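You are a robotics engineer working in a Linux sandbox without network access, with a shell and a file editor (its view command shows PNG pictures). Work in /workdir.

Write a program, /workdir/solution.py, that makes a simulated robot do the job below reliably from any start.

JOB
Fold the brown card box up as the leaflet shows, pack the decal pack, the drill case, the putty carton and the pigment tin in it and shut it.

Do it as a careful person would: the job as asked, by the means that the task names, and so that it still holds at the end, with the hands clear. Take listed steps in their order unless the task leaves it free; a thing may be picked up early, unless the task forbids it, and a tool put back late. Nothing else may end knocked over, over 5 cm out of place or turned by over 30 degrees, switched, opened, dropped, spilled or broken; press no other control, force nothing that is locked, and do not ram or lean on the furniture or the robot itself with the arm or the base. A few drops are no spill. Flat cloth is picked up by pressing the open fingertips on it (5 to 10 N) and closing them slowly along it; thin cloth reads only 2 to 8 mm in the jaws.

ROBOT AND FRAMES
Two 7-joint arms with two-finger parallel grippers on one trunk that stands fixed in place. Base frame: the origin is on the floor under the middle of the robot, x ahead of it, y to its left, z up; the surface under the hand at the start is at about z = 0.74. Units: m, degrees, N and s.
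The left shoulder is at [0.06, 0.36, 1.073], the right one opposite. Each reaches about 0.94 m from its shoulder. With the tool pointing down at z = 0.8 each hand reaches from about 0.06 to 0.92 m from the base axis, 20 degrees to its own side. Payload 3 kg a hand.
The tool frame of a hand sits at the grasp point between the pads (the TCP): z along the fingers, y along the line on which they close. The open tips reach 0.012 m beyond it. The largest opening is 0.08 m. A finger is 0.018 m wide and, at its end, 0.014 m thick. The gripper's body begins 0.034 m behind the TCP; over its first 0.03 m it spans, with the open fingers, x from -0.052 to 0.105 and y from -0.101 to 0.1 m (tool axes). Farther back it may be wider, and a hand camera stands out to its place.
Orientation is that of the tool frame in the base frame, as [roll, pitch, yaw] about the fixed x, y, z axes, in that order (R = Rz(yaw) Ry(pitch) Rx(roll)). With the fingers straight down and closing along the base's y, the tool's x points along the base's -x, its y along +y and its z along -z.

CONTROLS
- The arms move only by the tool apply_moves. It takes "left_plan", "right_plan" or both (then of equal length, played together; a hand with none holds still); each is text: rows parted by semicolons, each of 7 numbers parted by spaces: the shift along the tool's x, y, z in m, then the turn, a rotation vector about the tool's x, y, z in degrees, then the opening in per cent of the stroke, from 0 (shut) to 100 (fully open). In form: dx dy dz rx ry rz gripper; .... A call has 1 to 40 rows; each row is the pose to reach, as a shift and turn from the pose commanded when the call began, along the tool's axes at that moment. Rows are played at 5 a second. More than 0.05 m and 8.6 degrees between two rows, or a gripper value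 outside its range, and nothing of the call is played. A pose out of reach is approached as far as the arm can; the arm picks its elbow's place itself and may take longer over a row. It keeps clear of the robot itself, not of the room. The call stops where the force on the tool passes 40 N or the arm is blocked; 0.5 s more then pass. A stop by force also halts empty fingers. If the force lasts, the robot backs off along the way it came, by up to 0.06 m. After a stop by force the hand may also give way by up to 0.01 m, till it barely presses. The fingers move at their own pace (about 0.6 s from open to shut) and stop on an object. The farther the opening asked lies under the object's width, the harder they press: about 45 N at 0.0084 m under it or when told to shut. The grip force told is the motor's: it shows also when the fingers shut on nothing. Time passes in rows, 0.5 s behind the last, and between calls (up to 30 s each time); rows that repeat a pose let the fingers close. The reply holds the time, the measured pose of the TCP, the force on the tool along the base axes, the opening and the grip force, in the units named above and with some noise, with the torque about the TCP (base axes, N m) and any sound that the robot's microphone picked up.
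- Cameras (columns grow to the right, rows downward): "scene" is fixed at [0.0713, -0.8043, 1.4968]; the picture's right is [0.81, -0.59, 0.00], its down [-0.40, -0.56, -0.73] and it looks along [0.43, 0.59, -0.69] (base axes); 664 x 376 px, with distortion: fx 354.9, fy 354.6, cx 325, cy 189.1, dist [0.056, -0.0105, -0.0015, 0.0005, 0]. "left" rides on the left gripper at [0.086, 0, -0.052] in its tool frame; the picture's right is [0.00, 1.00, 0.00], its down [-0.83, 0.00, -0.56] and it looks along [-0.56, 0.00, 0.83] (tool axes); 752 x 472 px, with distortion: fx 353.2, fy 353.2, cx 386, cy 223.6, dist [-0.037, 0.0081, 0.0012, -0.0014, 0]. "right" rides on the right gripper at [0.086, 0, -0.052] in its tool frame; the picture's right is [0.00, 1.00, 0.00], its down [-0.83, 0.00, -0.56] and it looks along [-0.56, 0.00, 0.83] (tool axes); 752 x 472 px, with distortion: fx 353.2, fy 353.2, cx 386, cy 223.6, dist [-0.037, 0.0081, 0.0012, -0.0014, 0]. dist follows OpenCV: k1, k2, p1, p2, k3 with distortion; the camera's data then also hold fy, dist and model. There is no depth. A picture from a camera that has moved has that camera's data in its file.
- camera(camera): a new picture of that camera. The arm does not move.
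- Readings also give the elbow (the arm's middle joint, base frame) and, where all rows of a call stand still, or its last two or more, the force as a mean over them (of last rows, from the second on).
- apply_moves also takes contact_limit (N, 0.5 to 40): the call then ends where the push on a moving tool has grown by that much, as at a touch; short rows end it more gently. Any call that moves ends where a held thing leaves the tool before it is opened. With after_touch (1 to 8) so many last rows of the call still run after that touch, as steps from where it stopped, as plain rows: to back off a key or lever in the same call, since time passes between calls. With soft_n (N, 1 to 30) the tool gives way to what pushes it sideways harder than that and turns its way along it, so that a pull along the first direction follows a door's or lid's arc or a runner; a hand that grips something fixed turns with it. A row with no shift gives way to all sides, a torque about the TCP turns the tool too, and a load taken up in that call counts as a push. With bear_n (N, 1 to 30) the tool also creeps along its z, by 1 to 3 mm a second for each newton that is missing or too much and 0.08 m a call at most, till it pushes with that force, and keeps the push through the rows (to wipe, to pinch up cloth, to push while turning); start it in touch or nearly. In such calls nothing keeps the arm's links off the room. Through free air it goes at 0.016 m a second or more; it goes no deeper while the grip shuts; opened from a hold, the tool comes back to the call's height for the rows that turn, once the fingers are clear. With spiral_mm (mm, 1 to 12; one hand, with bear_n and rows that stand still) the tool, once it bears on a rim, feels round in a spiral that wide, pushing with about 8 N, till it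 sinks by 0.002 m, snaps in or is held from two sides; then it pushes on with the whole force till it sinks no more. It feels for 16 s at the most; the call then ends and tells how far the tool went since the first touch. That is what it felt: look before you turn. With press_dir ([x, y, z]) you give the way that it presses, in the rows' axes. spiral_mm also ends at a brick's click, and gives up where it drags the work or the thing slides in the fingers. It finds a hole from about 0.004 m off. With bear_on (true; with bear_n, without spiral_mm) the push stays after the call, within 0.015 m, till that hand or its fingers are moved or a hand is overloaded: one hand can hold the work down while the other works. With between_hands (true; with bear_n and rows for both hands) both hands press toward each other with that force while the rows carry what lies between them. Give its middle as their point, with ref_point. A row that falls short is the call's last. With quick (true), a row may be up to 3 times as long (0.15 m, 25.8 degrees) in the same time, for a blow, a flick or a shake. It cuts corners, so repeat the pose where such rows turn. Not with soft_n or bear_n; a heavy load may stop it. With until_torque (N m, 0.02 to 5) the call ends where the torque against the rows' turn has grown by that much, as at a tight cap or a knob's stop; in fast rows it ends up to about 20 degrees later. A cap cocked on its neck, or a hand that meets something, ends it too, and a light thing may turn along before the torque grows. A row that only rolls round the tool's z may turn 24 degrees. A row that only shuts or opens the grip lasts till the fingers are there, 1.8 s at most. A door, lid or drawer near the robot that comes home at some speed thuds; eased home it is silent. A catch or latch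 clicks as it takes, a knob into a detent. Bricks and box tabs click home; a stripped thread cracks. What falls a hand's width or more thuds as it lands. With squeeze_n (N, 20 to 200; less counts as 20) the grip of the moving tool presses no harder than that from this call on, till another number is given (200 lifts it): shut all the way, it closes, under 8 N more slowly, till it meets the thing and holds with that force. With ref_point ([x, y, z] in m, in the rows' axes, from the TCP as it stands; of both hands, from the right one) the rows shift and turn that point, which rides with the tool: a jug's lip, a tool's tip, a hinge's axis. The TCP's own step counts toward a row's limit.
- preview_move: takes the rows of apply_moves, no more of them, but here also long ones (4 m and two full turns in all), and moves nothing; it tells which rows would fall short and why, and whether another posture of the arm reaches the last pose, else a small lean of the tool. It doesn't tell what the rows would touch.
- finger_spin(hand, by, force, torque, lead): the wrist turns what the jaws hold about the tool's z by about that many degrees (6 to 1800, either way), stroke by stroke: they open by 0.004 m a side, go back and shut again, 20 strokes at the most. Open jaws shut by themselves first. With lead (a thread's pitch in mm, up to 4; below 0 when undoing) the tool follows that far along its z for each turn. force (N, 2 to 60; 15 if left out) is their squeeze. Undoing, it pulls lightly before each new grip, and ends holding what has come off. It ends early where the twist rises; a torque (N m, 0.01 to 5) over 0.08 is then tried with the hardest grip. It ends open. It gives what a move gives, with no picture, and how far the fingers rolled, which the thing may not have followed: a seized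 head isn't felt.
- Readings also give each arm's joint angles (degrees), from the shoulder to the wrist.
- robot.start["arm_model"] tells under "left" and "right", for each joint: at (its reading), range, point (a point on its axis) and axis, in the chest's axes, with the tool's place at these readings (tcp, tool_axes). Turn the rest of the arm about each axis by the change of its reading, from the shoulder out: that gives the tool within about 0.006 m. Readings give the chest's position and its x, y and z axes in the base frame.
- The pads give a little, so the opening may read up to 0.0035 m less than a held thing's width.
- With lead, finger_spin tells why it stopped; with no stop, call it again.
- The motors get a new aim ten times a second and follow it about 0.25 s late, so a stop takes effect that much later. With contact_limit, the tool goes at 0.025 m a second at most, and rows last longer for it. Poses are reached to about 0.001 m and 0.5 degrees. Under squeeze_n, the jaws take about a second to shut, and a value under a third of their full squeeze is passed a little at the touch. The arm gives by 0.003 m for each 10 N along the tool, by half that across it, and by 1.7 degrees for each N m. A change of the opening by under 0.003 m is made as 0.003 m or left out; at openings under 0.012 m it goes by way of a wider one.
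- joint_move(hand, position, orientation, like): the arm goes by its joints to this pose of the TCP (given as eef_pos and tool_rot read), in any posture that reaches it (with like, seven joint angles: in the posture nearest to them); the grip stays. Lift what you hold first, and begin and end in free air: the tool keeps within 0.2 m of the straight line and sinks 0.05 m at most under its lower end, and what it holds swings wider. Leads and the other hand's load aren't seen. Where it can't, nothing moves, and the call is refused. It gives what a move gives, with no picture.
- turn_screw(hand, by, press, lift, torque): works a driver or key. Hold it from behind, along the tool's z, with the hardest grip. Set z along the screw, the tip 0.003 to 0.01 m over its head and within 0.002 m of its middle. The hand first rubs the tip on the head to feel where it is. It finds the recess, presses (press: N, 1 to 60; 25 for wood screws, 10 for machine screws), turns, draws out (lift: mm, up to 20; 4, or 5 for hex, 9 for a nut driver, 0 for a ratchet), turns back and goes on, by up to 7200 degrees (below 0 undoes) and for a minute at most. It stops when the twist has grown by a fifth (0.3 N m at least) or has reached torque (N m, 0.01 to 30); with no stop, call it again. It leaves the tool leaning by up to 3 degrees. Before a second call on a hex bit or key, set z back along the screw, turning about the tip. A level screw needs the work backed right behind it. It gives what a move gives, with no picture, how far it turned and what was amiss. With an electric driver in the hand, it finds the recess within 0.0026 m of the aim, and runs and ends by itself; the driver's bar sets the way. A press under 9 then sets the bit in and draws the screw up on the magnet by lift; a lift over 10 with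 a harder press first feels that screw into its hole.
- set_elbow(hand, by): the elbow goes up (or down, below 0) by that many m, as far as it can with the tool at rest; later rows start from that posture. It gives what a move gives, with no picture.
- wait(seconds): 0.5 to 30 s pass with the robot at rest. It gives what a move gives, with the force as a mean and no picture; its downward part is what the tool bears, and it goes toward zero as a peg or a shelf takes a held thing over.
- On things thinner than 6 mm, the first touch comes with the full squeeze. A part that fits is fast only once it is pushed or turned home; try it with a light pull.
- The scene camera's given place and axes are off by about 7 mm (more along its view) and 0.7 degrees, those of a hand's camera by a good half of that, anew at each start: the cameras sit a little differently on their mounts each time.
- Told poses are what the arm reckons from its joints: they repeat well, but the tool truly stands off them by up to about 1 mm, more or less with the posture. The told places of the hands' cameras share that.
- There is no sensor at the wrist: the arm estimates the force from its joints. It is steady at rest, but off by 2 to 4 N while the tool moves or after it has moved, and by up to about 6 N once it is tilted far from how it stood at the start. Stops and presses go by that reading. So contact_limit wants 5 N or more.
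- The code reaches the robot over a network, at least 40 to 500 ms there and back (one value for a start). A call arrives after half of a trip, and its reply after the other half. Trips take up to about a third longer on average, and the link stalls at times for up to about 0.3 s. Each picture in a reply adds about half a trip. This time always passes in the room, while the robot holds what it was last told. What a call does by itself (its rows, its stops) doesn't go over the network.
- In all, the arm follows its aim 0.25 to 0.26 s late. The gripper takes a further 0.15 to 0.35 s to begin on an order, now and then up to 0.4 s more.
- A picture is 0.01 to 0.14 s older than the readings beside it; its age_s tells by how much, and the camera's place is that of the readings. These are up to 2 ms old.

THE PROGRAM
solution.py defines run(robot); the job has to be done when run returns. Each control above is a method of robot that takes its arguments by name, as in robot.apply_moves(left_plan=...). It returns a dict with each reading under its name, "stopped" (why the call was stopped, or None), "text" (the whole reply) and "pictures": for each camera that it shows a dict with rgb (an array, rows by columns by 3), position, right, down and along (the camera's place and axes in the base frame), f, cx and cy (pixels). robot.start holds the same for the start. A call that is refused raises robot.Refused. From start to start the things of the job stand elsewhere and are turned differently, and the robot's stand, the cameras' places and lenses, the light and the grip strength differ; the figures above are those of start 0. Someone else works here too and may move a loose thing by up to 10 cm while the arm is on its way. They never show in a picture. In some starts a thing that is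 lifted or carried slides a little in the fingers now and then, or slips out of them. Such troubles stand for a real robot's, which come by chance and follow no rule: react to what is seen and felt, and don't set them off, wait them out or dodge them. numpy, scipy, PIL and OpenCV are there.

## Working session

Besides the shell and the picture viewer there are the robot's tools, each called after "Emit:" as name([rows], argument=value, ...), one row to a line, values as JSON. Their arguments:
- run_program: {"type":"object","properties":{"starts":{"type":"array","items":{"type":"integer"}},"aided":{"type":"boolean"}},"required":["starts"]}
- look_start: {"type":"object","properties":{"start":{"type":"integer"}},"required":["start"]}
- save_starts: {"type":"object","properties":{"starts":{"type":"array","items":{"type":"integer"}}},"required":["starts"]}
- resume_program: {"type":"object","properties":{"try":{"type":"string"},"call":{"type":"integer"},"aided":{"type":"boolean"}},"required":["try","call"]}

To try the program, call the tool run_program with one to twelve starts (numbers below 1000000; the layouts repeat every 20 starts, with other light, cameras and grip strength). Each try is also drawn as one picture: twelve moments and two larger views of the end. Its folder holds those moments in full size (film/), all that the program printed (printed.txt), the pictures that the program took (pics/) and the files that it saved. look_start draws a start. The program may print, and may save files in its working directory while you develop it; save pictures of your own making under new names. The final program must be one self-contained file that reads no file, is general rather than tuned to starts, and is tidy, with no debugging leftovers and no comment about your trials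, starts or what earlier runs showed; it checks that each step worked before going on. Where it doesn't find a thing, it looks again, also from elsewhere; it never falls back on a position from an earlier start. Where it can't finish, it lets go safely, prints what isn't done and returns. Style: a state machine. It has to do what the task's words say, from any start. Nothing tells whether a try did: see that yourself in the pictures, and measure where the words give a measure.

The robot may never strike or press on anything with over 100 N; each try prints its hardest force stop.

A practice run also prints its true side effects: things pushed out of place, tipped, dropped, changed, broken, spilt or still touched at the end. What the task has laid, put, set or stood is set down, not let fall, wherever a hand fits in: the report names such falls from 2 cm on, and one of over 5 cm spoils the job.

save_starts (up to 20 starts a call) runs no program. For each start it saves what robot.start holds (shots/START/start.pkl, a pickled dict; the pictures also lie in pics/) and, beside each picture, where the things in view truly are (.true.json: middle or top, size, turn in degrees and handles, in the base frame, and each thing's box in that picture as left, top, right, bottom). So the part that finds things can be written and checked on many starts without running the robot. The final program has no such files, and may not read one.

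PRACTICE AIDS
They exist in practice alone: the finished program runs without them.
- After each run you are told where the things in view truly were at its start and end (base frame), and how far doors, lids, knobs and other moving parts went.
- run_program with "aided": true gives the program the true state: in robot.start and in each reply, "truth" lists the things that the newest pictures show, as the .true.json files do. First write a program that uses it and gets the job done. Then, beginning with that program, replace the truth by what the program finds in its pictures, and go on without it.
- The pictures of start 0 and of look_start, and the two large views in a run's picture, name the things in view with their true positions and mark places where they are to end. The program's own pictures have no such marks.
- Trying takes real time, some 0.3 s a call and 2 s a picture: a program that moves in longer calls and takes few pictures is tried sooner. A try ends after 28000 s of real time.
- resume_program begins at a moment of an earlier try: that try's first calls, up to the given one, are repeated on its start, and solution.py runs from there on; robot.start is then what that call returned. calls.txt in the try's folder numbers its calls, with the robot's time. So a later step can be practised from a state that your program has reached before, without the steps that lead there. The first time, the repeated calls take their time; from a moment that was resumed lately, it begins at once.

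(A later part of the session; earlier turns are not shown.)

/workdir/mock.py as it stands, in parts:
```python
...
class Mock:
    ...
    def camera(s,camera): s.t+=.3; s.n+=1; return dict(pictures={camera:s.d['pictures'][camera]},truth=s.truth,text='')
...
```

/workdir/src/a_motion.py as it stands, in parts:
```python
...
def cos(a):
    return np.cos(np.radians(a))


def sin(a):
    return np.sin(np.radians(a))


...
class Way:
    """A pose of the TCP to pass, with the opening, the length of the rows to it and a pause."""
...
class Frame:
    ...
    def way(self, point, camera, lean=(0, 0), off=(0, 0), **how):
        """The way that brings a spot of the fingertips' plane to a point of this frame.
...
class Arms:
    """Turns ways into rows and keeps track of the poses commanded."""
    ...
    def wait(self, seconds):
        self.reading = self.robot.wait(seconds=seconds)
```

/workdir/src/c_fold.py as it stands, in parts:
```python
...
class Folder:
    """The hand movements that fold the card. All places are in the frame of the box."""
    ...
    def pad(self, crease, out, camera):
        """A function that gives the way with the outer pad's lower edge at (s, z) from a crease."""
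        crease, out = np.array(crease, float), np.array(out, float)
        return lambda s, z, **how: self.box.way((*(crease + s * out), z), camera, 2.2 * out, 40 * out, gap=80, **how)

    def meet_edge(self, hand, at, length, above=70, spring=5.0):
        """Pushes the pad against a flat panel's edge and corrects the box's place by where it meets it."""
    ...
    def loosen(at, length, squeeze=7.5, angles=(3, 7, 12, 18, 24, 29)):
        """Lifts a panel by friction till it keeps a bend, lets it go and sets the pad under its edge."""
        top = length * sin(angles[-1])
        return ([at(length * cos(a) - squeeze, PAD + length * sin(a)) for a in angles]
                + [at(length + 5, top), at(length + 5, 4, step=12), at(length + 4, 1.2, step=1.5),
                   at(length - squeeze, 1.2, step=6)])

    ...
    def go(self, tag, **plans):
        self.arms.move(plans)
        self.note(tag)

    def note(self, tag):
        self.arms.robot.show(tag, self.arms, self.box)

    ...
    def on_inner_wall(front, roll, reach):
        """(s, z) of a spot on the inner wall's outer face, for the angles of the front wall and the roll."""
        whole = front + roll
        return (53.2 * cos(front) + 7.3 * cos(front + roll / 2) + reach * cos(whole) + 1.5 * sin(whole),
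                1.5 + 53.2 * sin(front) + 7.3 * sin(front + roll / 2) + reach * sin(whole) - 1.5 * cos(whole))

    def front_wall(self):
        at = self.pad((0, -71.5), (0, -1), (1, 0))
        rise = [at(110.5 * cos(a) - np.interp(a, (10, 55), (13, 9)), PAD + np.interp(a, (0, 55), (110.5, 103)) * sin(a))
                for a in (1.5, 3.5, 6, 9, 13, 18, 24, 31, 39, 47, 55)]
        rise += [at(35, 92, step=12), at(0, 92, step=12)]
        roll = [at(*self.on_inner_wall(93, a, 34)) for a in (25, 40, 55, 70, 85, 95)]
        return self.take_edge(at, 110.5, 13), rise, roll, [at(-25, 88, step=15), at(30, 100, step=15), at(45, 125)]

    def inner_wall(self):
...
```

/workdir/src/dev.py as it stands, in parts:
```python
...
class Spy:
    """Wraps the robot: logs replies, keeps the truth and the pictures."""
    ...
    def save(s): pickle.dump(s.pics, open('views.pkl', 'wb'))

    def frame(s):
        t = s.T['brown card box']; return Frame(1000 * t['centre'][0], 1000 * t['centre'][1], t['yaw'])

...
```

```bash
cd /workdir && cat src/c_fold.py && cat src/dev.py && cat e7.py e8.py mk.sh
```

```text
OUTWARD = {"left": -1, "right": 1}      # each hand's side of the box, along the box's y
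PAD = -0.6                              # height of a pad's lower edge when it takes a flat panel's edge


class Folder:
    """The hand movements that fold the card. All places are in the frame of the box."""

    def __init__(self, arms):
        self.arms = arms
        self.box = None

    def hover(self, hand, y, height=70, lean=15, x=0):
        out = OUTWARD[hand]
        return self.box.way((x, y, height), (0, out), (0, out * lean), (0, out * 9), gap=80)

    def press(self, hand, y, lean=15, x=0, depth=12):
        """The ways that set both open fingertips on the flat card and bear on it."""
        return [Way(w.point, w.axes, 80, step) for height, step in ((22, 45), (6, 8), (2, 1.4), (3 - depth, 3))
                for w in [self.hover(hand, y, height, lean, x)]]

    def let_go(self, hand, height=70):
        rise = height - self.box.from_base(self.arms.aim[hand][0])[2] + 12
        return [self.arms.shifted(hand, (0, 0, 16), step=8), self.arms.shifted(hand, (0, 0, rise))]

    def pad(self, crease, out, camera):
        """A function that gives the way with the outer pad's lower edge at (s, z) from a crease."""
        crease, out = np.array(crease, float), np.array(out, float)
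        return lambda s, z, **how: self.box.way((*(crease + s * out), z), camera, 2.2 * out, 40 * out, gap=80, **how)

    def meet_edge(self, hand, at, length, above=70, spring=5.0):
        """Pushes the pad against a flat panel's edge and corrects the box's place by where it meets it."""
        ways = [at(length + 7, above), at(length + 7, 16), at(length + 7, 3, step=7), at(length + 7, PAD, step=1.2),
                at(length - 11, PAD, step=6)]
        for _ in range(3):
            self.arms.move({hand: ways})
            out = unit(at(1, 0).point - at(0, 0).point)
            shift = (self.arms.pose(hand)[0] - at(length, PAD).point) @ out
            held_back = (self.arms.pose(hand)[0] - self.arms.aim[hand][0]) @ out
            self.box = Frame(*(self.box.origin + shift * out)[:2], self.box.yaw)
            self.note('edge shift %.1f back %.1f' % (shift, held_back))
            if held_back > spring - 1.5:
                return
            ways = [at(length - 9, PAD, step=5)]
        raise Trouble("the pad met no edge")

    @staticmethod
    def loosen(at, length, squeeze=7.5, angles=(3, 7, 12, 18, 24, 29)):
        """Lifts a panel by friction till it keeps a bend, lets it go and sets the pad under its edge."""
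        top = length * sin(angles[-1])
        return ([at(length * cos(a) - squeeze, PAD + length * sin(a)) for a in angles]
                + [at(length + 5, top), at(length + 5, 4, step=12), at(length + 4, 1.2, step=1.5),
                   at(length - squeeze, 1.2, step=6)])

    @staticmethod
    def swing(at, length, angle, squeeze=7.5):
        """The way of a pad that has pushed a panel up to this angle."""
        inner = length - 14
        if angle <= 90:
            height = max(1.2, min(length * sin(angle) - 5, inner + 1.5))
            return at(length * cos(angle) + 1.5 * sin(angle) - np.interp(angle, (25, 60), (squeeze, 3)), height)
        return at(inner * cos(angle) - 1.5 * sin(angle), max(7.5, 1.5 + inner * sin(angle) + 2.5 * cos(angle)))

    RISE = (11, 17, 24, 32, 41, 50, 60, 70, 80, 90)

    def side_wall(self, side):
        at = self.pad((side * 91.5, -25), (side, 0), (0, 1))
        self.meet_edge("right", at, 53)
        ways = self.loosen(at, 53)
        self.go('loosen', right=ways[:6])
        self.go('retake', right=ways[6:])
        self.go('50', right=[self.swing(at, 53, a) for a in self.RISE[:6]])
        self.go('131', right=[self.swing(at, 53, a) for a in self.RISE[6:] + (102, 114, 125, 133)])
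        self.arms.wait(4)
        self.go('back', right=[self.swing(at, 53, a) for a in (110, 90)] + [at(22, 40), at(22, 80)])

    def go(self, tag, **plans):
        self.arms.move(plans)
        self.note(tag)

    def note(self, tag):
        self.arms.robot.show(tag, self.arms, self.box)

    def ear(self, hand, side):
        """Sweeps an ear round with the inner finger and pinches it against its side wall."""
        end = OUTWARD[hand]

        def at(x, y, z, gap, lean=0, off=(0, 0), **how):
            return self.box.way((side * x, end * y, z), (0, end), (side * lean, 0), (side * off[0], end * off[1]),
                                gap=gap, **how)

        corner = (-14, -9)
        sweep = [at(110, 114, 80, 0, 20, corner), at(108, 114, 14, 0, 20, corner)]
        sweep += [at(93 - 46 * sin(a), 68.3 + 46 * cos(a) + 1.5 * sin(a), z, 0, lean, corner, step=13)
                  for a, z, lean in ((0, 14, 20), (16, 14, 20), (32, 14, 20), (48, 15, 20), (64, 17, 16), (80, 20, 8),
                                     (90, 20, 0))]
        sweep += [at(80, 82, 20, 0), at(89, 82, 20, 62, rest=3), at(89, 57, 20, 62, step=9)]
        pinch = [at(89, 57, 20, 40, rest=1), at(88, 42, 20, 40, step=8), at(88, 40, 20, 15)]
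        return sweep, pinch, [at(88, 40, 20, 60, rest=2), at(88, 40, 80, 60)]

    @staticmethod
    def on_inner_wall(front, roll, reach):
        """(s, z) of a spot on the inner wall's outer face, for the angles of the front wall and the roll."""
        whole = front + roll
        return (53.2 * cos(front) + 7.3 * cos(front + roll / 2) + reach * cos(whole) + 1.5 * sin(whole),
                1.5 + 53.2 * sin(front) + 7.3 * sin(front + roll / 2) + reach * sin(whole) - 1.5 * cos(whole))

    def front_wall(self):
        at = self.pad((0, -71.5), (0, -1), (1, 0))
        rise = [at(110.5 * cos(a) - np.interp(a, (10, 55), (13, 9)), PAD + np.interp(a, (0, 55), (110.5, 103)) * sin(a))
                for a in (1.5, 3.5, 6, 9, 13, 18, 24, 31, 39, 47, 55)]
        rise += [at(35, 92, step=12), at(0, 92, step=12)]
        roll = [at(*self.on_inner_wall(93, a, 34)) for a in (25, 40, 55, 70, 85, 95)]
        return self.take_edge(at, 110.5, 13), rise, roll, [at(-25, 88, step=15), at(30, 100, step=15), at(45, 125)]

    def inner_wall(self):
        def at(s, z, lean, off, gap=42, **how):
            return self.box.way((0, -71.5 - s, z), (1, 0), (0, -lean), (0, off), gap=gap, **how)

        over = [at(60, 125, 15, 35), at(55, 80, 15, 35)]
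        over += [at(*self.on_inner_wall(front, roll, 42), 15, 35, step=12) for front, roll in ((55, 50), (75, 58), (88, 68))]
        over += [at(*self.on_inner_wall(90, roll, 33), lean, 21, step=8) for roll, lean in ((90, 15), (110, 12), (130, 6))]
        pinch = [at(-12, 30, 0, 0, step=8), at(-11, 28, 0, 0, 26, rest=2), at(-4, 22, 0, 0, 26, step=8),
                 at(-3.6, 22, 0, 0, 0, rest=5)]
        return over, pinch, [at(-3.6, 22, 0, 0, 30, rest=2), at(-3.6, 80, 0, 0, 30)]


import pickle
np.set_printoptions(precision=1, suppress=True, linewidth=200)
SHORT = {'right side': 'S+', 'left side': 'S-', 'right back ear': 'eb+', 'left back ear': 'eb-', 'right front ear': 'ef+',
         'left front ear': 'ef-', 'front wall': 'F', 'wall top': 'T', 'inner wall': 'I', 'back wall': 'B', 'lid': 'L',
         'right lid wing': 'w+', 'left lid wing': 'w-', 'lid flap': 'fl'}


class Spy:
    """Wraps the robot: logs replies, keeps the truth and the pictures."""

    def __init__(s, robot):
        s.robot, s.start, s.Refused, s.T, s.seen, s.pics, s.n = robot, robot.start, robot.Refused, {}, [], [], 0
        s.state = {}
        s.note(robot.start)

    def note(s, r):
        s.seen = []
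        for t in r.get('truth', []):
            n = t['name'].replace('brown card box ', ''); s.T[n] = t; s.seen.append(n)
        if 'left_eef_pos' in r: s.state = {k: v for k, v in r.items() if k not in ('pictures', 'text', 'truth')}

    def __getattr__(s, name):
        def call(**a):
            r = getattr(s.robot, name)(**a); s.n += 1; s.note(r)
            if name == 'camera':
                p = dict(r['pictures'][a['camera']]); p.update(cam=a['camera'], state=s.state, truth=r.get('truth'), tag=str(s.n))
                s.pics.append(p)
            else:
                extra = [l[:200] for l in r['text'].split('\n') if l and not l.startswith(('time_s', 'left_', 'right_', 'chest', 'left joints', 'right joints'))
                         and 'changed by as much' not in l and 'stops so far' not in l]
                if extra: print('   >>', s.n, extra)
            return r
        return call

    def save(s): pickle.dump(s.pics, open('views.pkl', 'wb'))

    def frame(s):
        t = s.T['brown card box']; return Frame(1000 * t['centre'][0], 1000 * t['centre'][1], t['yaw'])

    def show(s, tag, arms, box, hands=HANDS):
        o = '#%d %.0fs %s' % (s.n, arms.reading['time_s'], tag)
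        for h in hands:
            o += ' %s%s g%.0f F%s' % (h[0], box.from_base(arms.tip(h)).round(0).astype(int), arms.gap(h), (box.axes.T @ arms.force(h)).round(0).astype(int))
        b = s.T['brown card box']
        print(o.replace('  ', ' ').replace('[ ', '['), ' '.join('%s=%.0f' % (SHORT[n], s.T[n]['now']) for n in SHORT if n in s.seen and abs(s.T[n]['now']) > 0.6),
              '| box', box.from_base(1000 * np.array(b['centre'])).round(0).astype(int), '%.0f' % wrap(b['yaw'] - box.yaw), b['tilt'] or '')
def run(robot):
    spy=Spy(robot); arms=Arms(spy); f=Folder(arms); B=f.box=spy.frame(); go=f.go
    try:
        go('hover',left=[f.hover('left',-145,90,15)],right=[B.way((120,-20,150),(0,1),gap=80)]); arms.settle(*HANDS)
        spy.camera(camera='scene')
        go('hold',left=f.press('left',-145,15))
        for side in (1,-1): f.side_wall(side)
        if spy.T['left side']['now']<50: raise Trouble('wall')
        for side in (-1,1):
            sweep,pinch,back=f.ear('right',side)
            go('e45',right=sweep[:6]); go('e90',right=sweep[6:9]); go('e125',right=sweep[9:]); go('pinch',right=pinch)
            spy.camera(camera='scene'); arms.wait(4); f.note('held'); go('back',right=back)
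        spy.camera(camera='right')
    except Trouble as e: print(e); f.note('trouble'); spy.camera(camera='right')
    spy.save()
def run(robot):
    spy=Spy(robot); arms=Arms(spy); f=Folder(arms); B=f.box=spy.frame(); go=f.go
    try:
        for hand in ('right','left'):
          for side in (-1,1):
            sweep,pinch,back=f.ear(hand,side)
            if side<0:
                go('e32',**{hand:sweep[:5]}); go('e94',**{hand:sweep[5:9]}); go('e125',**{hand:sweep[9:]}); go('pinch',**{hand:pinch})
            else: go('pinch',**{hand:sweep+pinch})
            spy.camera(camera=hand); arms.wait(3.5); go('back',**{hand:back})
          if hand=='right':
            go('over',right=[f.hover('right',160,60)]); arms.settle('right')
            go('hold',right=f.press('right',160))
            go('free',left=f.let_go('left',90)); arms.settle('left'); spy.camera(camera='left'); f.box=spy.frame()
        go('aside',left=[f.box.way((0,-170,110),(0,-1),gap=80)]); spy.camera(camera='left'); f.note('ears')
    except Trouble as e: print(e); f.note('trouble'); spy.camera(camera='right')
    spy.save()
#!/bin/sh
cat src/a_motion.py src/c_fold.py src/dev.py $1 > solution.py
```

```bash
cd /workdir && cat mock.py pair.py kin.py sheet.py vis.py
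```

```text
import sys,pickle,runpy,json,numpy as np,kin
from scipy.spatial.transform import Rotation as Rot
class Mock:
    class Refused(Exception): pass
    def __init__(s,start,box=None):
        d=pickle.load(open(f'shots/{start}/start.pkl','rb')); s.d=d
        s.truth=list(pickle.load(open('layouts.pkl','rb'))[start].values())
        if box:
            for t in s.truth:
                if t['name']=='brown card box': t['centre']=[box[0],box[1],.741]; t['yaw']=box[2]
        s.q={h:np.array(d[h+'_joint angles']) for h in('left','right')}
        s.p={h:(np.array(d[h+'_eef_pos']),Rot.from_euler('xyz',d[h+'_tool_rot'],degrees=True).as_matrix()) for h in s.q}
        s.g={h:.08 for h in s.q}; s.t=0; s.n=0; s.log=[]
        s.start=s.reply(); s.start['pictures']=d['pictures']
    def reply(s):
        r=dict(stopped=None,text='',time_s=s.t,truth=s.truth)
        for h in s.q:
            r[h+'_eef_pos']=s.p[h][0]; r[h+'_tool_rot']=Rot.from_matrix(s.p[h][1]).as_euler('xyz',degrees=True)
            r[h+'_finger_gap']=s.g[h]; r[h+'_ft_force']=np.zeros(3); r[h+'_joint angles']=s.q[h]; r[h+'_finger_force']=0
        return r
    def camera(s,camera): s.t+=.3; s.n+=1; return dict(pictures={camera:s.d['pictures'][camera]},truth=s.truth,text='')
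    def wait(s,seconds): s.t+=seconds+.3; s.n+=1; return s.reply()
    def apply_moves(s,**a):
        s.n+=1
        rows={h:np.array([[float(v) for v in r.split()] for r in a[h+'_plan'].split(';')]) for h in s.q if h+'_plan' in a}
        p0=dict(s.p); n=len(next(iter(rows.values()))); err=0; hh=lk=9; 
        for i in range(n):
            for h in rows:
                r=rows[h][i]; p=p0[h][0]+p0[h][1]@r[:3]; R=p0[h][1]@Rot.from_rotvec(r[3:6],degrees=True).as_matrix()
                assert np.linalg.norm(p-s.p[h][0])<.0501 and Rot.from_matrix(R.T@s.p[h][1]).magnitude()<np.radians(8.6)
                s.p[h]=(p,R); s.g[h]=r[6]*.0008
                s.q[h],e=kin.ik(h,p,R,s.q[h],it=20); err=max(err,e)
            A,ta=kin.spheres('left',s.q['left'],s.g['left']); B,tb=kin.spheres('right',s.q['right'],s.g['right'])
            d=np.linalg.norm(A[:,None,:3]-B[None,:,:3],axis=2)-A[:,3,None]-B[None,:,3]
            ha=np.array([t[0]>=6 for t in ta]); hb=np.array([t[0]>=6 for t in tb]); m=ha[:,None]&hb[None]
            hh=min(hh,d[m].min()); lk=min(lk,d[~m].min())
        s.t+=n*.2+.8
        lim=min(min((s.q[h]-kin.LO).min(),(kin.HI-s.q[h]).min()) for h in rows)
        s.log.append((s.n,n,err*1000,hh*1000,lk*1000,lim))
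        if err>.001 or hh<.02 or lk<.045 or lim<3: print('  MOCK call %d rows %d ik %.0f hand %.0f link %.0f limit %.0f'%s.log[-1],[(h[0],s.q[h].round(0)) for h in rows] if err>.001 or lim<3 else '')
        return s.reply()
if __name__=='__main__':
    m=Mock(int(sys.argv[1]),[float(a) for a in sys.argv[2:5]] or None)
    g=runpy.run_path('solution.py'); g['Spy'].show=lambda s,tag,*a,**k: print('#%d %.0fs %s'%(s.n,m.t,tag),end='; '); g['Spy'].save=lambda s:0
    g['run'](m); print('time',m.t)
import runpy,numpy as np,kin,sys
G=runpy.run_path('solution.py'); Frame=G['Frame']
Q0={'left':[11,7,6,112,0,61,17],'right':[5,8,2,117,0,55,8]}
def solve(h,w):
    q=np.array(Q0[h],float); p0,R0=kin.fk(h,q)
    from scipy.spatial.transform import Rotation as Rot
    v=Rot.from_matrix(R0.T@w.axes).as_rotvec()
    for t in np.linspace(0.2,1,5): q,e=kin.ik(h,p0+(w.point/1000-p0)*t,R0@Rot.from_rotvec(v*t).as_matrix(),q,it=25)
    return q,e
def check(wl,wr,tag=''):
    ql,el=solve('left',wl); qr,er=solve('right',wr)
    A,ta=kin.spheres('left',ql,(wl.gap or 0)/1000); B,tb=kin.spheres('right',qr,(wr.gap or 0)/1000)
    d=np.linalg.norm(A[:,None,:3]-B[None,:,:3],axis=2)-A[:,3,None]-B[None,:,3]
    m=np.array([t[0]>=6 for t in ta])[:,None]&np.array([t[0]>=6 for t in tb])[None]
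    o=tag+' ik %.0f %.0f'%(el*1000,er*1000)
    for nm,mm in(('hand',m),('link',~m)):
        dd=np.where(mm,d,9); i,j=np.unravel_index(dd.argmin(),d.shape); o+=' %s %.0f %s %s'%(nm,dd[i,j]*1000,ta[i],tb[j])
    print(o,ql.round(0),qr.round(0))
import numpy as np
from scipy.spatial.transform import Rotation as Rot
A=[0,0,0,0.0825,-0.0825,0,0.088]; D=[0.333,0,0.316,0,0.384,0,0]; AL=np.radians([0,-90,90,90,-90,90,90])
LO=np.array([-164,-99,-164,6,-164,-33,-209.]); HI=np.array([164,99,164,174,164,179,119.])
def std(h,r):
    s=1 if h=='right' else -1
    return np.radians([s*r[0],r[1],s*r[2],-r[3],s*r[4],180-r[5],s*r[6]+45])
SG={h:np.array([s,1,s,-1,s,-1,s]) for h,s in(('right',1),('left',-1))}
def frames(h,r):
    q=std(h,r); T=np.eye(4); T[:3,3]=(0.06,-0.36 if h=='right' else 0.36,0.74); out=[]
    for i in range(7):
        c,s,ca,sa=np.cos(q[i]),np.sin(q[i]),np.cos(AL[i]),np.sin(AL[i])
        T=T@np.array([[c,-s,0,A[i]],[s*ca,c*ca,-sa,-sa*D[i]],[s*sa,c*sa,ca,ca*D[i]],[0,0,0,1]]); out.append(T)
    c=s=np.sqrt(.5)
    out.append(T@np.array([[-c,-s,0,0],[s,-c,0,0],[0,0,1,0.207],[0,0,0,1]]))
    return out
def fk(h,r):
    T=frames(h,r)[-1]; return T[:3,3],T[:3,:3]
def logm(R):
    w=np.array([R[2,1]-R[1,2],R[0,2]-R[2,0],R[1,0]-R[0,1]])/2; s=np.linalg.norm(w); c=(np.trace(R)-1)/2
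    if s<1e-9: return w
    return w*np.arctan2(s,c)/s
REST=np.array([0,0,0,110,0,70,-45.])
def ik(h,p,R,r0,it=40,pull=0.15):
    r=np.array(r0,float)
    for k in range(it):
        F=frames(h,r); T=F[-1]
        e=np.r_[p-T[:3,3],0.3*logm(R@T[:3,:3].T)]
        if k>3 and np.linalg.norm(e)<1e-4: break
        Z=np.array([f[:3,2] for f in F[:7]]); O=np.array([f[:3,3] for f in F[:7]])
        J=np.vstack([np.cross(Z,T[:3,3]-O).T,0.3*Z.T])*SG[h]
        u=(2*r-LO-HI)/(HI-LO)
        grad=-pull*(u**7*3+0.1*np.radians(r-REST)*np.array([0,0,1,0,1,0,0])) if k<it-15 else np.zeros(7)
        free=np.ones(7)
        for _ in range(3):
            Jf=J*free; Ji=Jf.T@np.linalg.inv(Jf@Jf.T+1e-5*np.eye(6))
            dq=Ji@e+free*(grad-Ji@(Jf@grad))
            bad=((r>=HI-1e-6)&(dq>0))|((r<=LO+1e-6)&(dq<0))
            if not bad.any(): break
            free[bad]=0
        m=np.abs(dq).max()
        if m>0.25: dq*=0.25/m
        r=np.clip(r+np.degrees(dq),LO,HI)
    p1,R1=fk(h,r)
    return r,np.linalg.norm(np.r_[p-p1,0.3*logm(R@R1.T)])
def seg(a,b,r,n): return [(*(np.array(a)+(np.array(b)-np.array(a))*t),r) for t in np.linspace(0,1,n)]
LINK={2:seg((0,0,-.22),(0,0,-.07),.06,4)+[(0.0825,0.04,0,.06)],3:seg((0,0,-.05),(0,0,.05),.06,3)+seg((-.0825,.03,0),(-.0825,.1,0),.058,2),
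      4:seg((0,0,-.26),(0,0,-.2),.058,2)+seg((0,.05,-.19),(0,.08,-.13),.04,2)+seg((0,.085,-.10),(0,.085,-.03),.03,3)+[(0,.075,0,.054)],
      5:seg((0,0,-.0),(0,0,.012),.046,2)+[(0.044,0,0,.046)]+seg((.088,-.02,0),(.088,.04,0),.044,3),
      6:seg((0,0,.05),(0,0,.075),.044,2)}
def hand(gap=0.):
    s=[]
    for z in(-.054,-.075,-.093): s+=seg((0,-.081,z),(0,.081,z),.021,10)
    s+=[(-.038,0,-.056,.017),(-.038,0,-.068,.017),(.091,0,-.063,.019)]+seg((.03,0,-.09),(.075,0,-.072),.008,4)
    s+=[(0,-.07,-.135,.022),(0,-.05,-.14,.024),(0,.07,-.115,.012)]
    for q in(-1,1): s+=[(0,q*(gap/2+.007),.004,.009),(0,q*(gap/2+.011),-.008,.009),(0,q*(gap/2+.016),-.022,.011)]
    return s
def spheres(h,r,gap=0.):
    F=frames(h,r); out=[]; tag=[]
    for i,s in list(LINK.items())+[(7,hand(gap))]:
        s=np.array(s); out.append(np.c_[s[:,:3]@F[i][:3,:3].T+F[i][:3,3],s[:,3]]); tag+=[(i,k) for k in range(len(s))]
    return np.vstack(out),tag
def clearance(rl,rr,gl=0,gr=0):
    a,ta=spheres('left',rl,gl); b,tb=spheres('right',rr,gr)
    d=np.linalg.norm(a[:,None,:3]-b[None,:,:3],axis=2)-a[:,3,None]-b[None,:,3]
    i,j=np.unravel_index(d.argmin(),d.shape); return d[i,j],ta[i],tb[j]
import sys,glob,pickle,cv2,numpy as np
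d=sorted(glob.glob('runs/%03d_*'%int(sys.argv[1])))[0]
v=pickle.load(open(d+'/views.pkl','rb'))
idx=[int(a) for a in sys.argv[2].split(',')] if len(sys.argv)>2 and sys.argv[2]!='a' else list(range(len(v)))
sc=float(sys.argv[3]) if len(sys.argv)>3 else 0.66
n=max(1,int(1510//(752*sc))); ims=[]
for i in idx:
    im=cv2.resize(v[i]['rgb'][...,::-1],(int(752*sc),int(472*sc)),interpolation=cv2.INTER_AREA if sc<1 else cv2.INTER_CUBIC)
    cv2.putText(im,'%d %s %s'%(i%len(v),v[i]['cam'],v[i].get('tag','')),(4,16),0,.5,(0,255,255),1); ims.append(im)
n=min(n,len(ims))
while len(ims)%n: ims.append(ims[0]*0)
cv2.imwrite('v/a.png',np.vstack([np.hstack(ims[i:i+n]) for i in range(0,len(ims),n)]))
import numpy as np, cv2
def project(pic, P):
    P=np.asarray(P,float)
    d=P-pic['position']
    x=d@pic['right']; y=d@pic['down']; z=d@pic['along']
    z=np.where(z<1e-3,np.nan,z)
    a=x/z; b=y/z
    k1,k2,p1,p2,k3=pic['dist']
    r2=a*a+b*b
    s=1+k1*r2+k2*r2*r2+k3*r2**3
    u=a*s+2*p1*a*b+p2*(r2+2*a*a); v=b*s+p1*(r2+2*b*b)+2*p2*a*b
    u=np.where(r2<2.5,u,np.nan)
    return np.stack([pic['f']*u+pic['cx'], pic['fy']*v+pic['cy']],-1)
def rect(pic, c, yaw, x0,x1,y0,y1, res, z):
    xs=np.arange(x0,x1,res); ys=np.arange(y0,y1,res)
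    X,Y=np.meshgrid(xs,ys,indexing='ij')   # rows: box x, cols: box y
    ca,sa=np.cos(np.radians(yaw)),np.sin(np.radians(yaw))
    P=np.stack([c[0]+ca*X-sa*Y,c[1]+sa*X+ca*Y,np.full_like(X,z)],-1)
    uv=np.nan_to_num(project(pic,P),nan=-99).astype(np.float32)
    return cv2.remap(pic['rgb'],uv[...,0],uv[...,1],cv2.INTER_CUBIC)
```

```bash
cd /workdir && ls runs/020_start13 runs/020_start13/film pics start0/pics; cat runs/020_start13/printed.txt; python sheet.py 20 a 0.66
```

```text
pics:

runs/020_start13:
calls.txt
film
film.png
pics
printed.txt
solution.py
views.pkl

runs/020_start13/film:
00_40s.png
01_47s.png
02_56s.png
03_68s.png
04_75s.png
05_82s.png
06_82s.png
07_89s.png
08_96s.png
09_106s.png
10_114s.png
11_115s.png

start0/pics:
000_left.json
000_left.png
000_right.json
000_right.png
000_scene.json
000_scene.png
#1 45s e32 l[ 1 -136  5] g80 F[5 -3 29] r[-82 117  9] g0 F[-4 3 -1] S+=74 S-=89 eb-=32 T=-1 I=1 | box [0 0 2] 0 
#2 47s e94 l[ 1 -136  5] g80 F[5 -1 28] r[-62 79 19] g0 F[-3 2 1] S+=74 S-=86 eb-=90 T=-1 I=1 | box [0 0 2] 0 
#3 49s e125 l[ 0 -136  5] g80 F[5 -2 28] r[-90 57 20] g62 F[-2 0 0] S+=74 S-=74 eb-=119 T=-1 I=1 | box [0 0 2] 0 
#4 52s pinch l[ 0 -136  5] g80 F[5 -2 28] r[-89 40 20] g15 F[-3 0 2] S+=74 S-=86 eb-=163 T=-1 I=1 | box [-1  0  1] 0 
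#7 59s back l[ 0 -136  5] g80 F[4 -1 27] r[-88 40 79] g60 F[-3 0 0] S+=74 S-=70 eb-=96 T=-1 I=1 | box [-1  0  2] 1 
#8 68s pinch l[ 0 -136  5] g80 F[4 -1 28] r[87 40 20] g15 F[-1 0 0] S+=85 S-=70 eb+=165 eb-=95 T=-1 I=1 | box [-1  0  2] 1 
#11 75s back l[ 0 -135  5] g80 F[4 -1 28] r[87 40 80] g60 F[-2 1 -1] S+=68 S-=70 eb+=96 eb-=95 T=-1 I=1 | box [-1  0  2] 1 
#12 77s over l[ 0 -135  5] g80 F[4 -1 28] r[0 152 62] g80 F[-2 0 0] eb+=96 eb-=95 T=-1 I=1 | box [-1  0  2] 1 
#13 80s hold l[ 0 -135  5] g80 F[2 0 27] r[0 151  5] g80 F[6 -1 32] eb+=96 eb-=95 T=-1 I=1 | box [-1  0  2] 1 
#14 82s free l[ 2 -136  78] g80 F[-1 3 0] r[0 151  5] g80 F[7 -1 32] eb+=96 eb-=95 T=-1 I=1 | box [-1  0  2] 1 
#16 85s e32 l[-82 -117  9] g0 F[-3 3 0] r[3 151  5] g80 F[7 -1 32] S-=88 eb+=96 eb-=95 ef-=32 T=-1 I=1 | box [0 0 2] 0 
#17 87s e94 l[-62 -80 20] g0 F[-1 1 3] r[3 151  5] g80 F[6 -1 32] S-=87 eb+=96 eb-=95 ef-=90 T=-1 I=1 | box [0 0 2] 0 
#18 89s e125 l[-89 -57 20] g62 F[0 0 1] r[3 151  5] g80 F[6 -1 32] S-=74 eb+=96 eb-=95 ef-=119 T=-1 I=1 | box [0 0 2] 0 
#19 92s pinch l[-89 -40 20] g15 F[-1 1 1] r[3 151  5] g80 F[6 -1 32] S-=86 eb+=96 eb-=95 ef-=163 T=-1 I=1 | box [0 0 1] 0 
#22 98s back l[-88 -41 79] g60 F[-1 2 0] r[3 151  5] g80 F[6 -1 32] S-=69 eb+=96 eb-=95 ef-=97 T=-1 | box [0 0 2] 0 
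#23 106s pinch l[88 -40 21] g15 F[1 0 2] r[3 151  5] g80 F[6 -1 32] S+=84 eb+=96 eb-=95 ef+=164 T=-1 | box [-1  0  2] 0 
#26 114s back l[88 -40 79] g60 F[-2 1 0] r[3 151  5] g80 F[6 -1 31] S+=68 eb+=96 eb-=95 ef+=98 T=-1 | box [-1  0  2] 0 
#27 115s aside l[ 0 -170 110] g80 F[0 2 1] r[3 151  5] g80 F[6 0 33] eb+=96 eb-=95 ef+=96 ef-=95 T=-1 | box [-1  0  2] 0 
#28 115s ears l[ 0 -170 110] g80 F[0 2 1] r[3 151  5] g80 F[6 0 33] eb+=96 eb-=95 ef+=96 ef-=95 T=-1 | box [-1  0  2] 0 
```

View /workdir/v/a.png

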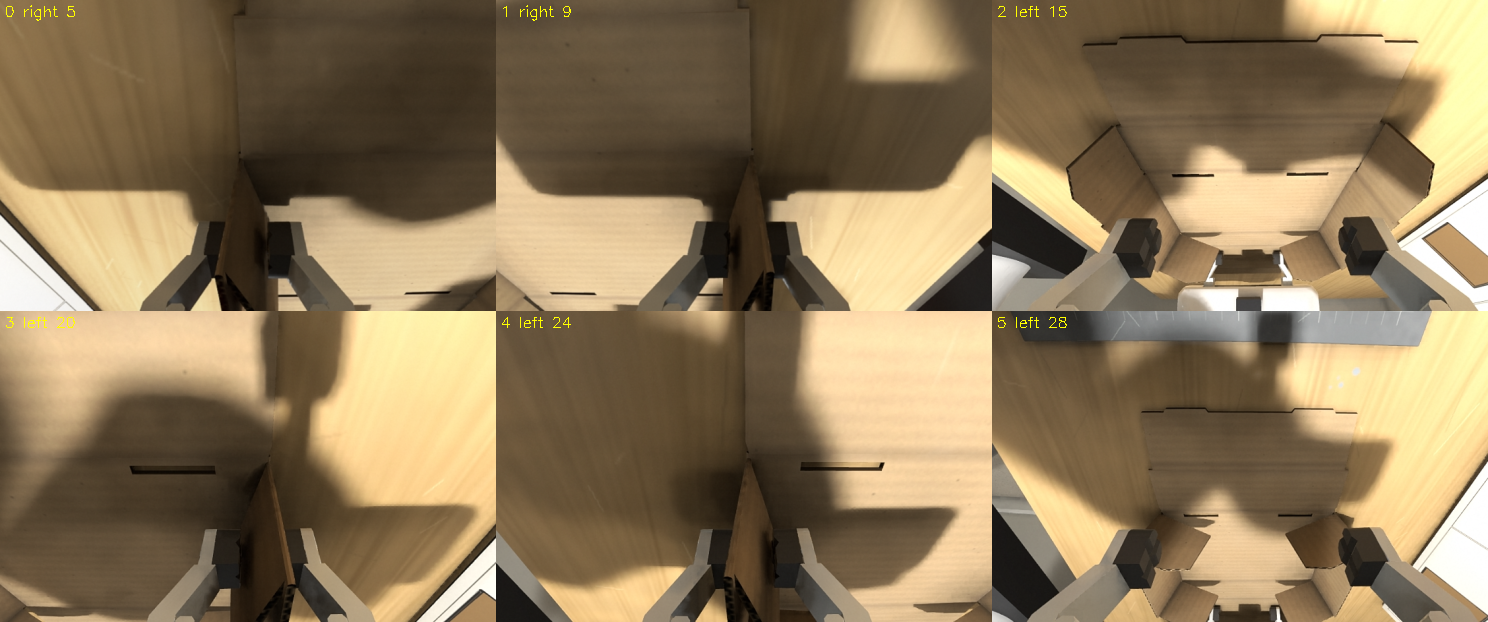

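```bash
cd /workdir && python - <<'E'
s=open('src/c_fold.py').read()
a=s.index('    def front_wall(self):'); b=s.index('    def inner_wall(self):')
s=s[:a]+'''    def front_wall(self):
        at = self.pad((0, -71.5), (0, -1), (1, 0))
        self.meet_edge("left", at, 110.5, above=90)
        ways = self.loosen(at, 110.5, 8, (1.5, 3.5, 6, 9, 13, 18, 23, 28))
        self.go('loosen', left=ways[:8])
        self.go('retake', left=ways[8:])
        rise = [at(110.5 * cos(a) - 8, max(1.2, 110.5 * sin(a) - np.interp(a, (10, 55), (8, 10))))
                for a in (9, 13, 18, 24, 31, 39, 47, 55)]
        self.go('rise', left=rise)
        self.go('up', left=[at(35, 92, step=12), at(0, 92, step=12)])
        self.arms.robot.camera(camera='scene')
        roll = [at(*self.on_inner_wall(93, a, 34)) for a in (25, 40, 55, 70, 85, 95)]
        self.go('roll55', left=roll[:3])
        self.go('roll95', left=roll[3:])
        self.arms.robot.camera(camera='scene'); self.arms.robot.camera(camera='left')
        self.go('off', left=[at(-25, 88, step=15), at(30, 100, step=15), at(45, 125)])
        self.arms.robot.camera(camera='scene')

'''+s[b:]
open('src/c_fold.py','w').write(s)
E
cat > e9.py <<'E'
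def run(robot):
    spy=Spy(robot); arms=Arms(spy); f=Folder(arms); spy.camera(camera='scene'); B=f.box=spy.frame(); go=f.go
    try:
        f.front_wall()
    except Trouble as e: print(e); f.note('trouble'); spy.camera(camera='left')
    spy.save()
E
./mk.sh e9.py
```

```text
(no output)
```

Emit:
resume_program(try="runs/020_start13", call=45, aided=true)

```text
start 13: the program ran to its end; ended at 136 s after 13 calls; force stops 0; side effects: swap box lid is still touched; picture: runs/021_start13/film.png
truly, at the start (base frame, m): brown card box middle [0.528, -0.108, 0.741], turned -176.0 degrees; decal pack middle [0.511, 0.215, 0.756], turned -90.0 degrees; brown card box inside top [0.528, -0.11, 0.743], turned -176.0 degrees; drill case middle [0.451, 0.171, 0.756], turned -81.0 degrees; putty carton middle [0.58, 0.21, 0.757], turned -83.0 degrees; pigment tin middle [0.391, 0.232, 0.757], turned -86.0 degrees; supplies board middle [0.488, 0.204, 0.744], turned -86.0 degrees; brown card box left side middle [0.646, -0.099, 0.741], turned to -0.0 degrees (shut 90.0, open 0.0); box leaflet middle [0.838, -0.03, 0.873], turned -86.0 degrees; brown card box left back ear middle [0.653, -0.196, 0.741], turned to 0.0 degrees (shut 90.0, open 0.0); brown card box back wall middle [0.536, -0.206, 0.741], turned to -0.0 degrees (shut 90.0, open 0.0); brown card box left front ear middle [0.638, -0.001, 0.741], turned to -0.0 degrees (shut 90.0, open 0.0); brown card box left lid wing middle [0.65, -0.293, 0.741], turned to 0.0 degrees (shut 90.0, open 0.0); brown card box inner wall middle [0.516, 0.049, 0.741], turned to -0.0 degrees (shut 90.0, open 0.0); brown card box front wall middle [0.52, -0.01, 0.741], turned to -0.0 degrees (shut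 90.0, open 0.0); brown card box lid middle [0.543, -0.299, 0.741], turned to 0.0 degrees (shut 90.0, open 0.0)
truly, at the end (base frame, m): brown card box middle [0.533, -0.111, 0.742], turned -175.0 degrees; brown card box inside top [0.533, -0.113, 0.743], turned -175.0 degrees; brown card box lid middle [0.548, -0.302, 0.741], turned to 0.1 degrees (shut 90.0, open 0.0); brown card box back wall middle [0.541, -0.209, 0.741], turned to -0.1 degrees (shut 90.0, open 0.0); brown card box right lid wing middle [0.442, -0.313, 0.742], turned to 0.4 degrees (shut 90.0, open 0.0); brown card box right back ear middle [0.464, -0.182, 0.777], turned to 96.0 degrees (shut 90.0, open 0.0); brown card box left back ear middle [0.611, -0.171, 0.777], turned to 94.6 degrees (shut 90.0, open 0.0); brown card box left lid wing middle [0.655, -0.296, 0.742], turned to 0.3 degrees (shut 90.0, open 0.0); brown card box right front ear middle [0.453, -0.052, 0.777], turned to 95.9 degrees (shut 90.0, open 0.0); brown card box lid flap middle [0.555, -0.39, 0.741], turned to 0.0 degrees (shut 90.0, open 0.0); brown card box left front ear middle [0.601, -0.04, 0.777], turned to 95.1 degrees (shut 90.0, open 0.0); brown card box front wall middle [0.525, -0.013, 0.742], turned to -0.0 degrees (shut 90.0, open 0.0); brown card box inner wall middle [0.521, 0.04, 0.761], turned to 2.4 degrees (shut 90.0, open 0.0); brown card box wall top middle [0.523, 0.016, 0.744], turned to 34.3 degrees (shut 90.0, open 0.0); brown card box right side middle [0.432, -0.119, 0.766], turned to 67.7 degrees (shut 90.0, open 0.0); brown card box left side middle [0.633, -0.103, 0.767], turned to 69.4 degrees (shut 90.0, open 0.0)
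truly, parts that move: brown card box left side turns from 90 (shut) to 0 (open) degrees: -0 at the start, -0 to 88.6 on the way, 69.4 at the end; brown card box left back ear turns from 90 (shut) to 0 (open) degrees: 0 at the start, 0 to 162.9 on the way, 94.6 at the end; brown card box back wall turns from 90 (shut) to 0 (open) degrees: -0 at the start, -0.4 to 2.9 on the way, -0.1 at the end; brown card box left front ear turns from 90 (shut) to 0 (open) degrees: -0 at the start, -0 to 163.3 on the way, 95.1 at the end; brown card box left lid wing turns from 90 (shut) to 0 (open) degrees: 0 at the start, 0 to 0.3 on the way, 0.3 at the end; brown card box inner wall turns from 90 (shut) to 0 (open) degrees: -0 at the start, -1.3 to 17 on the way, 2.4 at the end; brown card box front wall turns from 90 (shut) to 0 (open) degrees: -0 at the start, -0.5 to 14.2 on the way, -0 at the end; brown card box lid turns from 90 (shut) to 0 (open) degrees: 0 at the start, 0 to 0.2 on the way, 0.1 at the end
#2 120s edge shift -2.7 back 8.3 l[-2 -142  2] g80 F[0 -18  6] r[3 150  5] g80 F[2 5 31] S+=68 eb+=96 eb-=95 ef+=96 ef-=95 | box [-1 -1  1] 0 
#3 123s loosen l[ 0 -122  53] g80 F[0 0 -1] r[3 151  5] g80 F[2 5 31] S+=68 eb+=96 eb-=95 ef+=96 ef-=95 T=2 I=-1 | box [-1  0  2] 0 
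#4 125s retake l[ 0 -142  2] g80 F[1 -19  6] r[2 151  5] g80 F[2 6 30] S+=68 eb+=96 eb-=95 ef+=96 ef-=95 T=2 I=-1 | box [-1  0  2] 0 
#5 128s rise l[0 -89 82] g80 F[-1 -2 1] r[2 151  5] g80 F[2 6 31] S+=68 eb+=96 eb-=95 ef+=96 ef-=95 F=14 T=52 I=17 B=3 | box [-2  0  5] 0 3
#6 129s up l[0 -31 93] g80 F[-1 0 1] r[2 151  5] g80 F[1 5 30] S+=68 S-=69 eb+=96 eb-=95 ef+=96 ef-=95 T=34 | box [-2  0  2] 0 
#8 131s roll55 l[1 3 82] g80 F[1 0 1] r[2 151  5] g80 F[1 6 31] S+=68 S-=69 eb+=96 eb-=95 ef+=96 ef-=95 T=34 | box [-2  0  2] 0 
#9 132s roll95 l[0 10 58] g80 F[1 1 2] r[2 151  5] g80 F[1 6 30] S+=68 S-=69 eb+=96 eb-=95 ef+=96 ef-=95 T=34 | box [-2  0  2] 0 
#12 135s off l[0 -77 127] g80 F[0 2 -1] r[2 151  5] g80 F[1 6 30] S+=68 S-=69 eb+=96 eb-=95 ef+=96 ef-=95 T=34 I=2 | box [-2  0  2] 0
```

```bash
cd /workdir && python - <<'E'
s=open('src/c_fold.py').read()
a=s.index('    def front_wall(self):'); b=s.index('    def inner_wall(self):')
s=s[:a]+'''    def front_wall(self):
        at = self.pad((0, -71.5), (0, -1), (1, 0))
        self.meet_edge("left", at, 110.5, above=90)
        lift = [at(*p) for p in ((102, 2.5), (101, 6), (100, 11), (99, 17), (97, 24), (95, 30))]
        self.go('lift', left=lift)
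        self.go('retake', left=[at(115, 30), at(115, 4, step=12), at(114, 1.2, step=1.5), at(102.5, 1.2, step=6)])
        self.go('rise', left=[at(*p) for p in ((101, 5), (99, 10), (96, 16), (91, 23), (84, 30), (76, 38))])
        self.go('rise', left=[at(*p) for p in ((64, 49), (48, 62), (30, 73))])
        self.go('up', left=[at(*p) for p in ((10, 79), (-10, 80), (-27, 76))])
        self.arms.robot.camera(camera='scene'); self.arms.robot.camera(camera='left')
        self.go('roll', left=[at(*p) for p in ((-35, 66), (-38, 55))])
        self.arms.robot.camera(camera='scene'); self.arms.robot.camera(camera='left')
        self.go('off', left=[at(-25, 88, step=15), at(30, 100, step=15), at(45, 125)])
        self.arms.robot.camera(camera='scene')

'''+s[b:]
open('src/c_fold.py','w').write(s)
E
./mk.sh e9.py
```

```text
(no output)
```

Emit:
resume_program(try="runs/020_start13", call=45, aided=true)

```text
start 13: the program ran to its end; ended at 134 s after 14 calls; force stops 0; side effects: swap box lid is still touched; picture: runs/022_start13/film.png
truly, at the start (base frame, m): brown card box middle [0.528, -0.108, 0.741], turned -176.0 degrees; decal pack middle [0.511, 0.215, 0.756], turned -90.0 degrees; brown card box inside top [0.528, -0.11, 0.743], turned -176.0 degrees; drill case middle [0.451, 0.171, 0.756], turned -81.0 degrees; putty carton middle [0.58, 0.21, 0.757], turned -83.0 degrees; pigment tin middle [0.391, 0.232, 0.757], turned -86.0 degrees; supplies board middle [0.488, 0.204, 0.744], turned -86.0 degrees; brown card box left side middle [0.646, -0.099, 0.741], turned to -0.0 degrees (shut 90.0, open 0.0); box leaflet middle [0.838, -0.03, 0.873], turned -86.0 degrees; brown card box left back ear middle [0.653, -0.196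, 0.741], turned to 0.0 degrees (shut 90.0, open 0.0); brown card box back wall middle [0.536, -0.206, 0.741], turned to -0.0 degrees (shut 90.0, open 0.0); brown card box left front ear middle [0.638, -0.001, 0.741], turned to -0.0 degrees (shut 90.0, open 0.0); brown card box left lid wing middle [0.65, -0.293, 0.741], turned to 0.0 degrees (shut 90.0, open 0.0); brown card box inner wall middle [0.516, 0.049, 0.741], turned to -0.0 degrees (shut 90.0, open 0.0); brown card box front wall middle [0.52, -0.01, 0.741], turned to -0.0 degrees (shut 90.0, open 0.0); brown card box lid middle [0.543, -0.299, 0.741], turned to 0.0 degrees (shut 90.0, open 0.0)
truly, at the end (base frame, m): brown card box middle [0.533, -0.112, 0.742], turned -175.0 degrees; brown card box inside top [0.533, -0.114, 0.743], turned -175.0 degrees; brown card box lid middle [0.548, -0.303, 0.741], turned to 0.4 degrees (shut 90.0, open 0.0); brown card box back wall middle [0.541, -0.21, 0.742], turned to -0.2 degrees (shut 90.0, open 0.0); brown card box right lid wing middle [0.442, -0.314, 0.742], turned to 0.4 degrees (shut 90.0, open 0.0); brown card box right back ear middle [0.464, -0.183, 0.777], turned to 96.0 degrees (shut 90.0, open 0.0); brown card box left back ear middle [0.612, -0.172, 0.777], turned to 94.6 degrees (shut 90.0, open 0.0); brown card box left lid wing middle [0.655, -0.297, 0.742], turned to 0.3 degrees (shut 90.0, open 0.0); brown card box right front ear middle [0.454, -0.053, 0.778], turned to 95.9 degrees (shut 90.0, open 0.0); brown card box left front ear middle [0.601, -0.041, 0.777], turned to 95.1 degrees (shut 90.0, open 0.0); brown card box lid flap middle [0.555, -0.391, 0.741], turned to 0.0 degrees (shut 90.0, open 0.0); brown card box inner wall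 middle [0.521, 0.037, 0.76], turned to 46.0 degrees (shut 90.0, open 0.0); brown card box front wall middle [0.525, -0.014, 0.742], turned to -0.8 degrees (shut 90.0, open 0.0); brown card box wall top middle [0.523, 0.016, 0.742], turned to 0.5 degrees (shut 90.0, open 0.0); brown card box right side middle [0.432, -0.12, 0.767], turned to 67.7 degrees (shut 90.0, open 0.0); brown card box left side middle [0.634, -0.104, 0.767], turned to 69.4 degrees (shut 90.0, open 0.0)
truly, parts that move: brown card box left side turns from 90 (shut) to 0 (open) degrees: -0 at the start, -0 to 69.4 on the way, 69.4 at the end; brown card box left back ear turns from 90 (shut) to 0 (open) degrees: 0 at the start, 0 to 94.7 on the way, 94.6 at the end; brown card box back wall turns from 90 (shut) to 0 (open) degrees: -0 at the start, -0.2 to 4.9 on the way, -0.2 at the end; brown card box left front ear turns from 90 (shut) to 0 (open) degrees: -0 at the start, -0 to 95.2 on the way, 95.1 at the end; brown card box left lid wing turns from 90 (shut) to 0 (open) degrees: 0 at the start, 0 to 0.3 on the way, 0.3 at the end; brown card box inner wall turns from 90 (shut) to 0 (open) degrees: -0 at the start, -0 to 91.6 on the way, 46 at the end; brown card box front wall turns from 90 (shut) to 0 (open) degrees: -0 at the start, -1 to 12.4 on the way, -0.8 at the end; brown card box lid turns from 90 (shut) to 0 (open) degrees: 0 at the start, 0 to 0.4 on the way, 0.4 at the end
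#2 120s edge shift -2.7 back 8.3 l[-2 -142  2] g80 F[0 -18  6] r[3 150  5] g80 F[2 5 31] S+=68 eb+=96 eb-=95 ef+=96 ef-=95 | box [-1 -1  1] 0 
#3 122s lift l[-1 -133  32] g80 F[0 -14  4] r[2 151  5] g80 F[1 7 30] S+=68 eb+=96 eb-=95 ef+=96 ef-=95 T=16 I=18 | box [-1  1  1] 0 
#4 125s retake l[-1 -141  2] g80 F[1 -15  4] r[2 151  5] g80 F[1 7 30] S+=68 eb+=96 eb-=95 ef+=96 ef-=95 T=2 I=5 | box [-1  1  2] 0 
#5 127s rise l[-1 -110  44] g80 F[2 -9 12] r[2 152  5] g80 F[0 8 29] S+=68 eb+=96 eb-=95 ef+=96 ef-=95 T=10 I=58 | box [-2  1  2] 0 
#6 128s rise l[-1 -62 74] g80 F[-1 -1 0] r[2 152  5] g80 F[1 8 30] S+=68 eb+=96 eb-=95 ef+=96 ef-=95 F=12 T=14 I=92 B=5 | box [-2  2  8] 0 5
#7 129s up l[0 -4 77] g80 F[-1 0 1] r[2 152  5] g80 F[1 8 30] S+=68 S-=69 eb+=96 eb-=95 ef+=96 ef-=95 F=-1 | box [-2  1  2] 0 
#10 131s roll l[0 7 56] g80 F[0 0 2] r[2 152  5] g80 F[1 8 30] S+=68 S-=69 eb+=96 eb-=95 ef+=96 ef-=95 F=-1 I=46 | box [-2  1  2] 0 
#13 134s off l[0 -77 126] g80 F[0 -1 1] r[2 152  5] g80 F[1 8 29] S+=68 S-=69 eb+=96 eb-=95 ef+=96 ef-=95 F=-1 I=46 | box [-2  1  2] 0
```

```bash
cd /workdir && python - <<'E'
s=open('src/c_fold.py').read()
a=s.index('    def front_wall(self):'); b=s.index('    def inner_wall(self):')
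s=s[:a]+'''    def front(self, s, z, gap, lean=0, off=0, **how):
        """The left hand's way with a spot of its fingertips s outside the front crease; lean and off count outward."""
        return self.box.way((0, -71.5 - s, z), (1, 0), (0, -lean), (0, -off), gap=gap, **how)

    def front_wall(self):
        cam = lambda *c: [self.arms.robot.camera(camera=k) for k in c]
        at = self.pad((0, -71.5), (0, -1), (1, 0))
        self.meet_edge("left", at, 110.5, above=90)
        lift = [at(*p) for p in ((102, 2.5), (101, 6), (100, 11), (99, 17), (97, 24), (95, 30))]
        self.go('lift', left=lift)
        retake = [at(115, 30), at(115, 4, step=12), at(114, 1.2, step=1.5), at(102.5, 1.2, step=6)]
        self.go('rise', left=retake + [at(*p) for p in ((101, 5), (99, 10), (96, 17), (91, 25), (84, 33), (76, 40), (68, 44))])
        self.go('regrip', left=[at(108, 44, step=20), at(108, 14, step=15), self.front(58, 15, 80, step=6)])
        self.go('grip', left=[self.front(58, 15, 0, rest=4)])
        cam('scene')
        arc = [self.front(57.5 * cos(a + 3) - 10 * sin(a / 2), 1.5 + 57.5 * sin(a + 3) + 10 * cos(a / 2), 0, -a / 2)
               for a in (8, 18, 30, 42, 54, 64)]
        self.go('arc', left=arc)
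        cam('scene')
        self.go('open', left=[Way(arc[-1].point, arc[-1].axes, 50, rest=2), self.front(15, 74, 50, 0, 25)])
        self.go('up', left=[self.front(s, z, 50, 0, 25, step=10) for s, z in ((-5, 80), (-25, 77))])
        cam('scene', 'left')
        self.go('roll', left=[self.front(s, z, 50, 0, 25, step=8) for s, z in ((-35, 68), (-39, 58))])
        cam('scene')
        self.go('roll', left=[self.front(s, z, 50, 0, 25, step=8) for s, z in ((-40, 44),)])
        cam('scene', 'left')
        self.arms.wait(2)
        self.go('off', left=[self.front(s, z, 50, 0, 25, step=15) for s, z in ((-35, 70), (-10, 95), (40, 115))])
        cam('scene', 'left')

'''+s[b:]
open('src/c_fold.py','w').write(s)
E
./mk.sh e9.py
```

```text
(no output)
```

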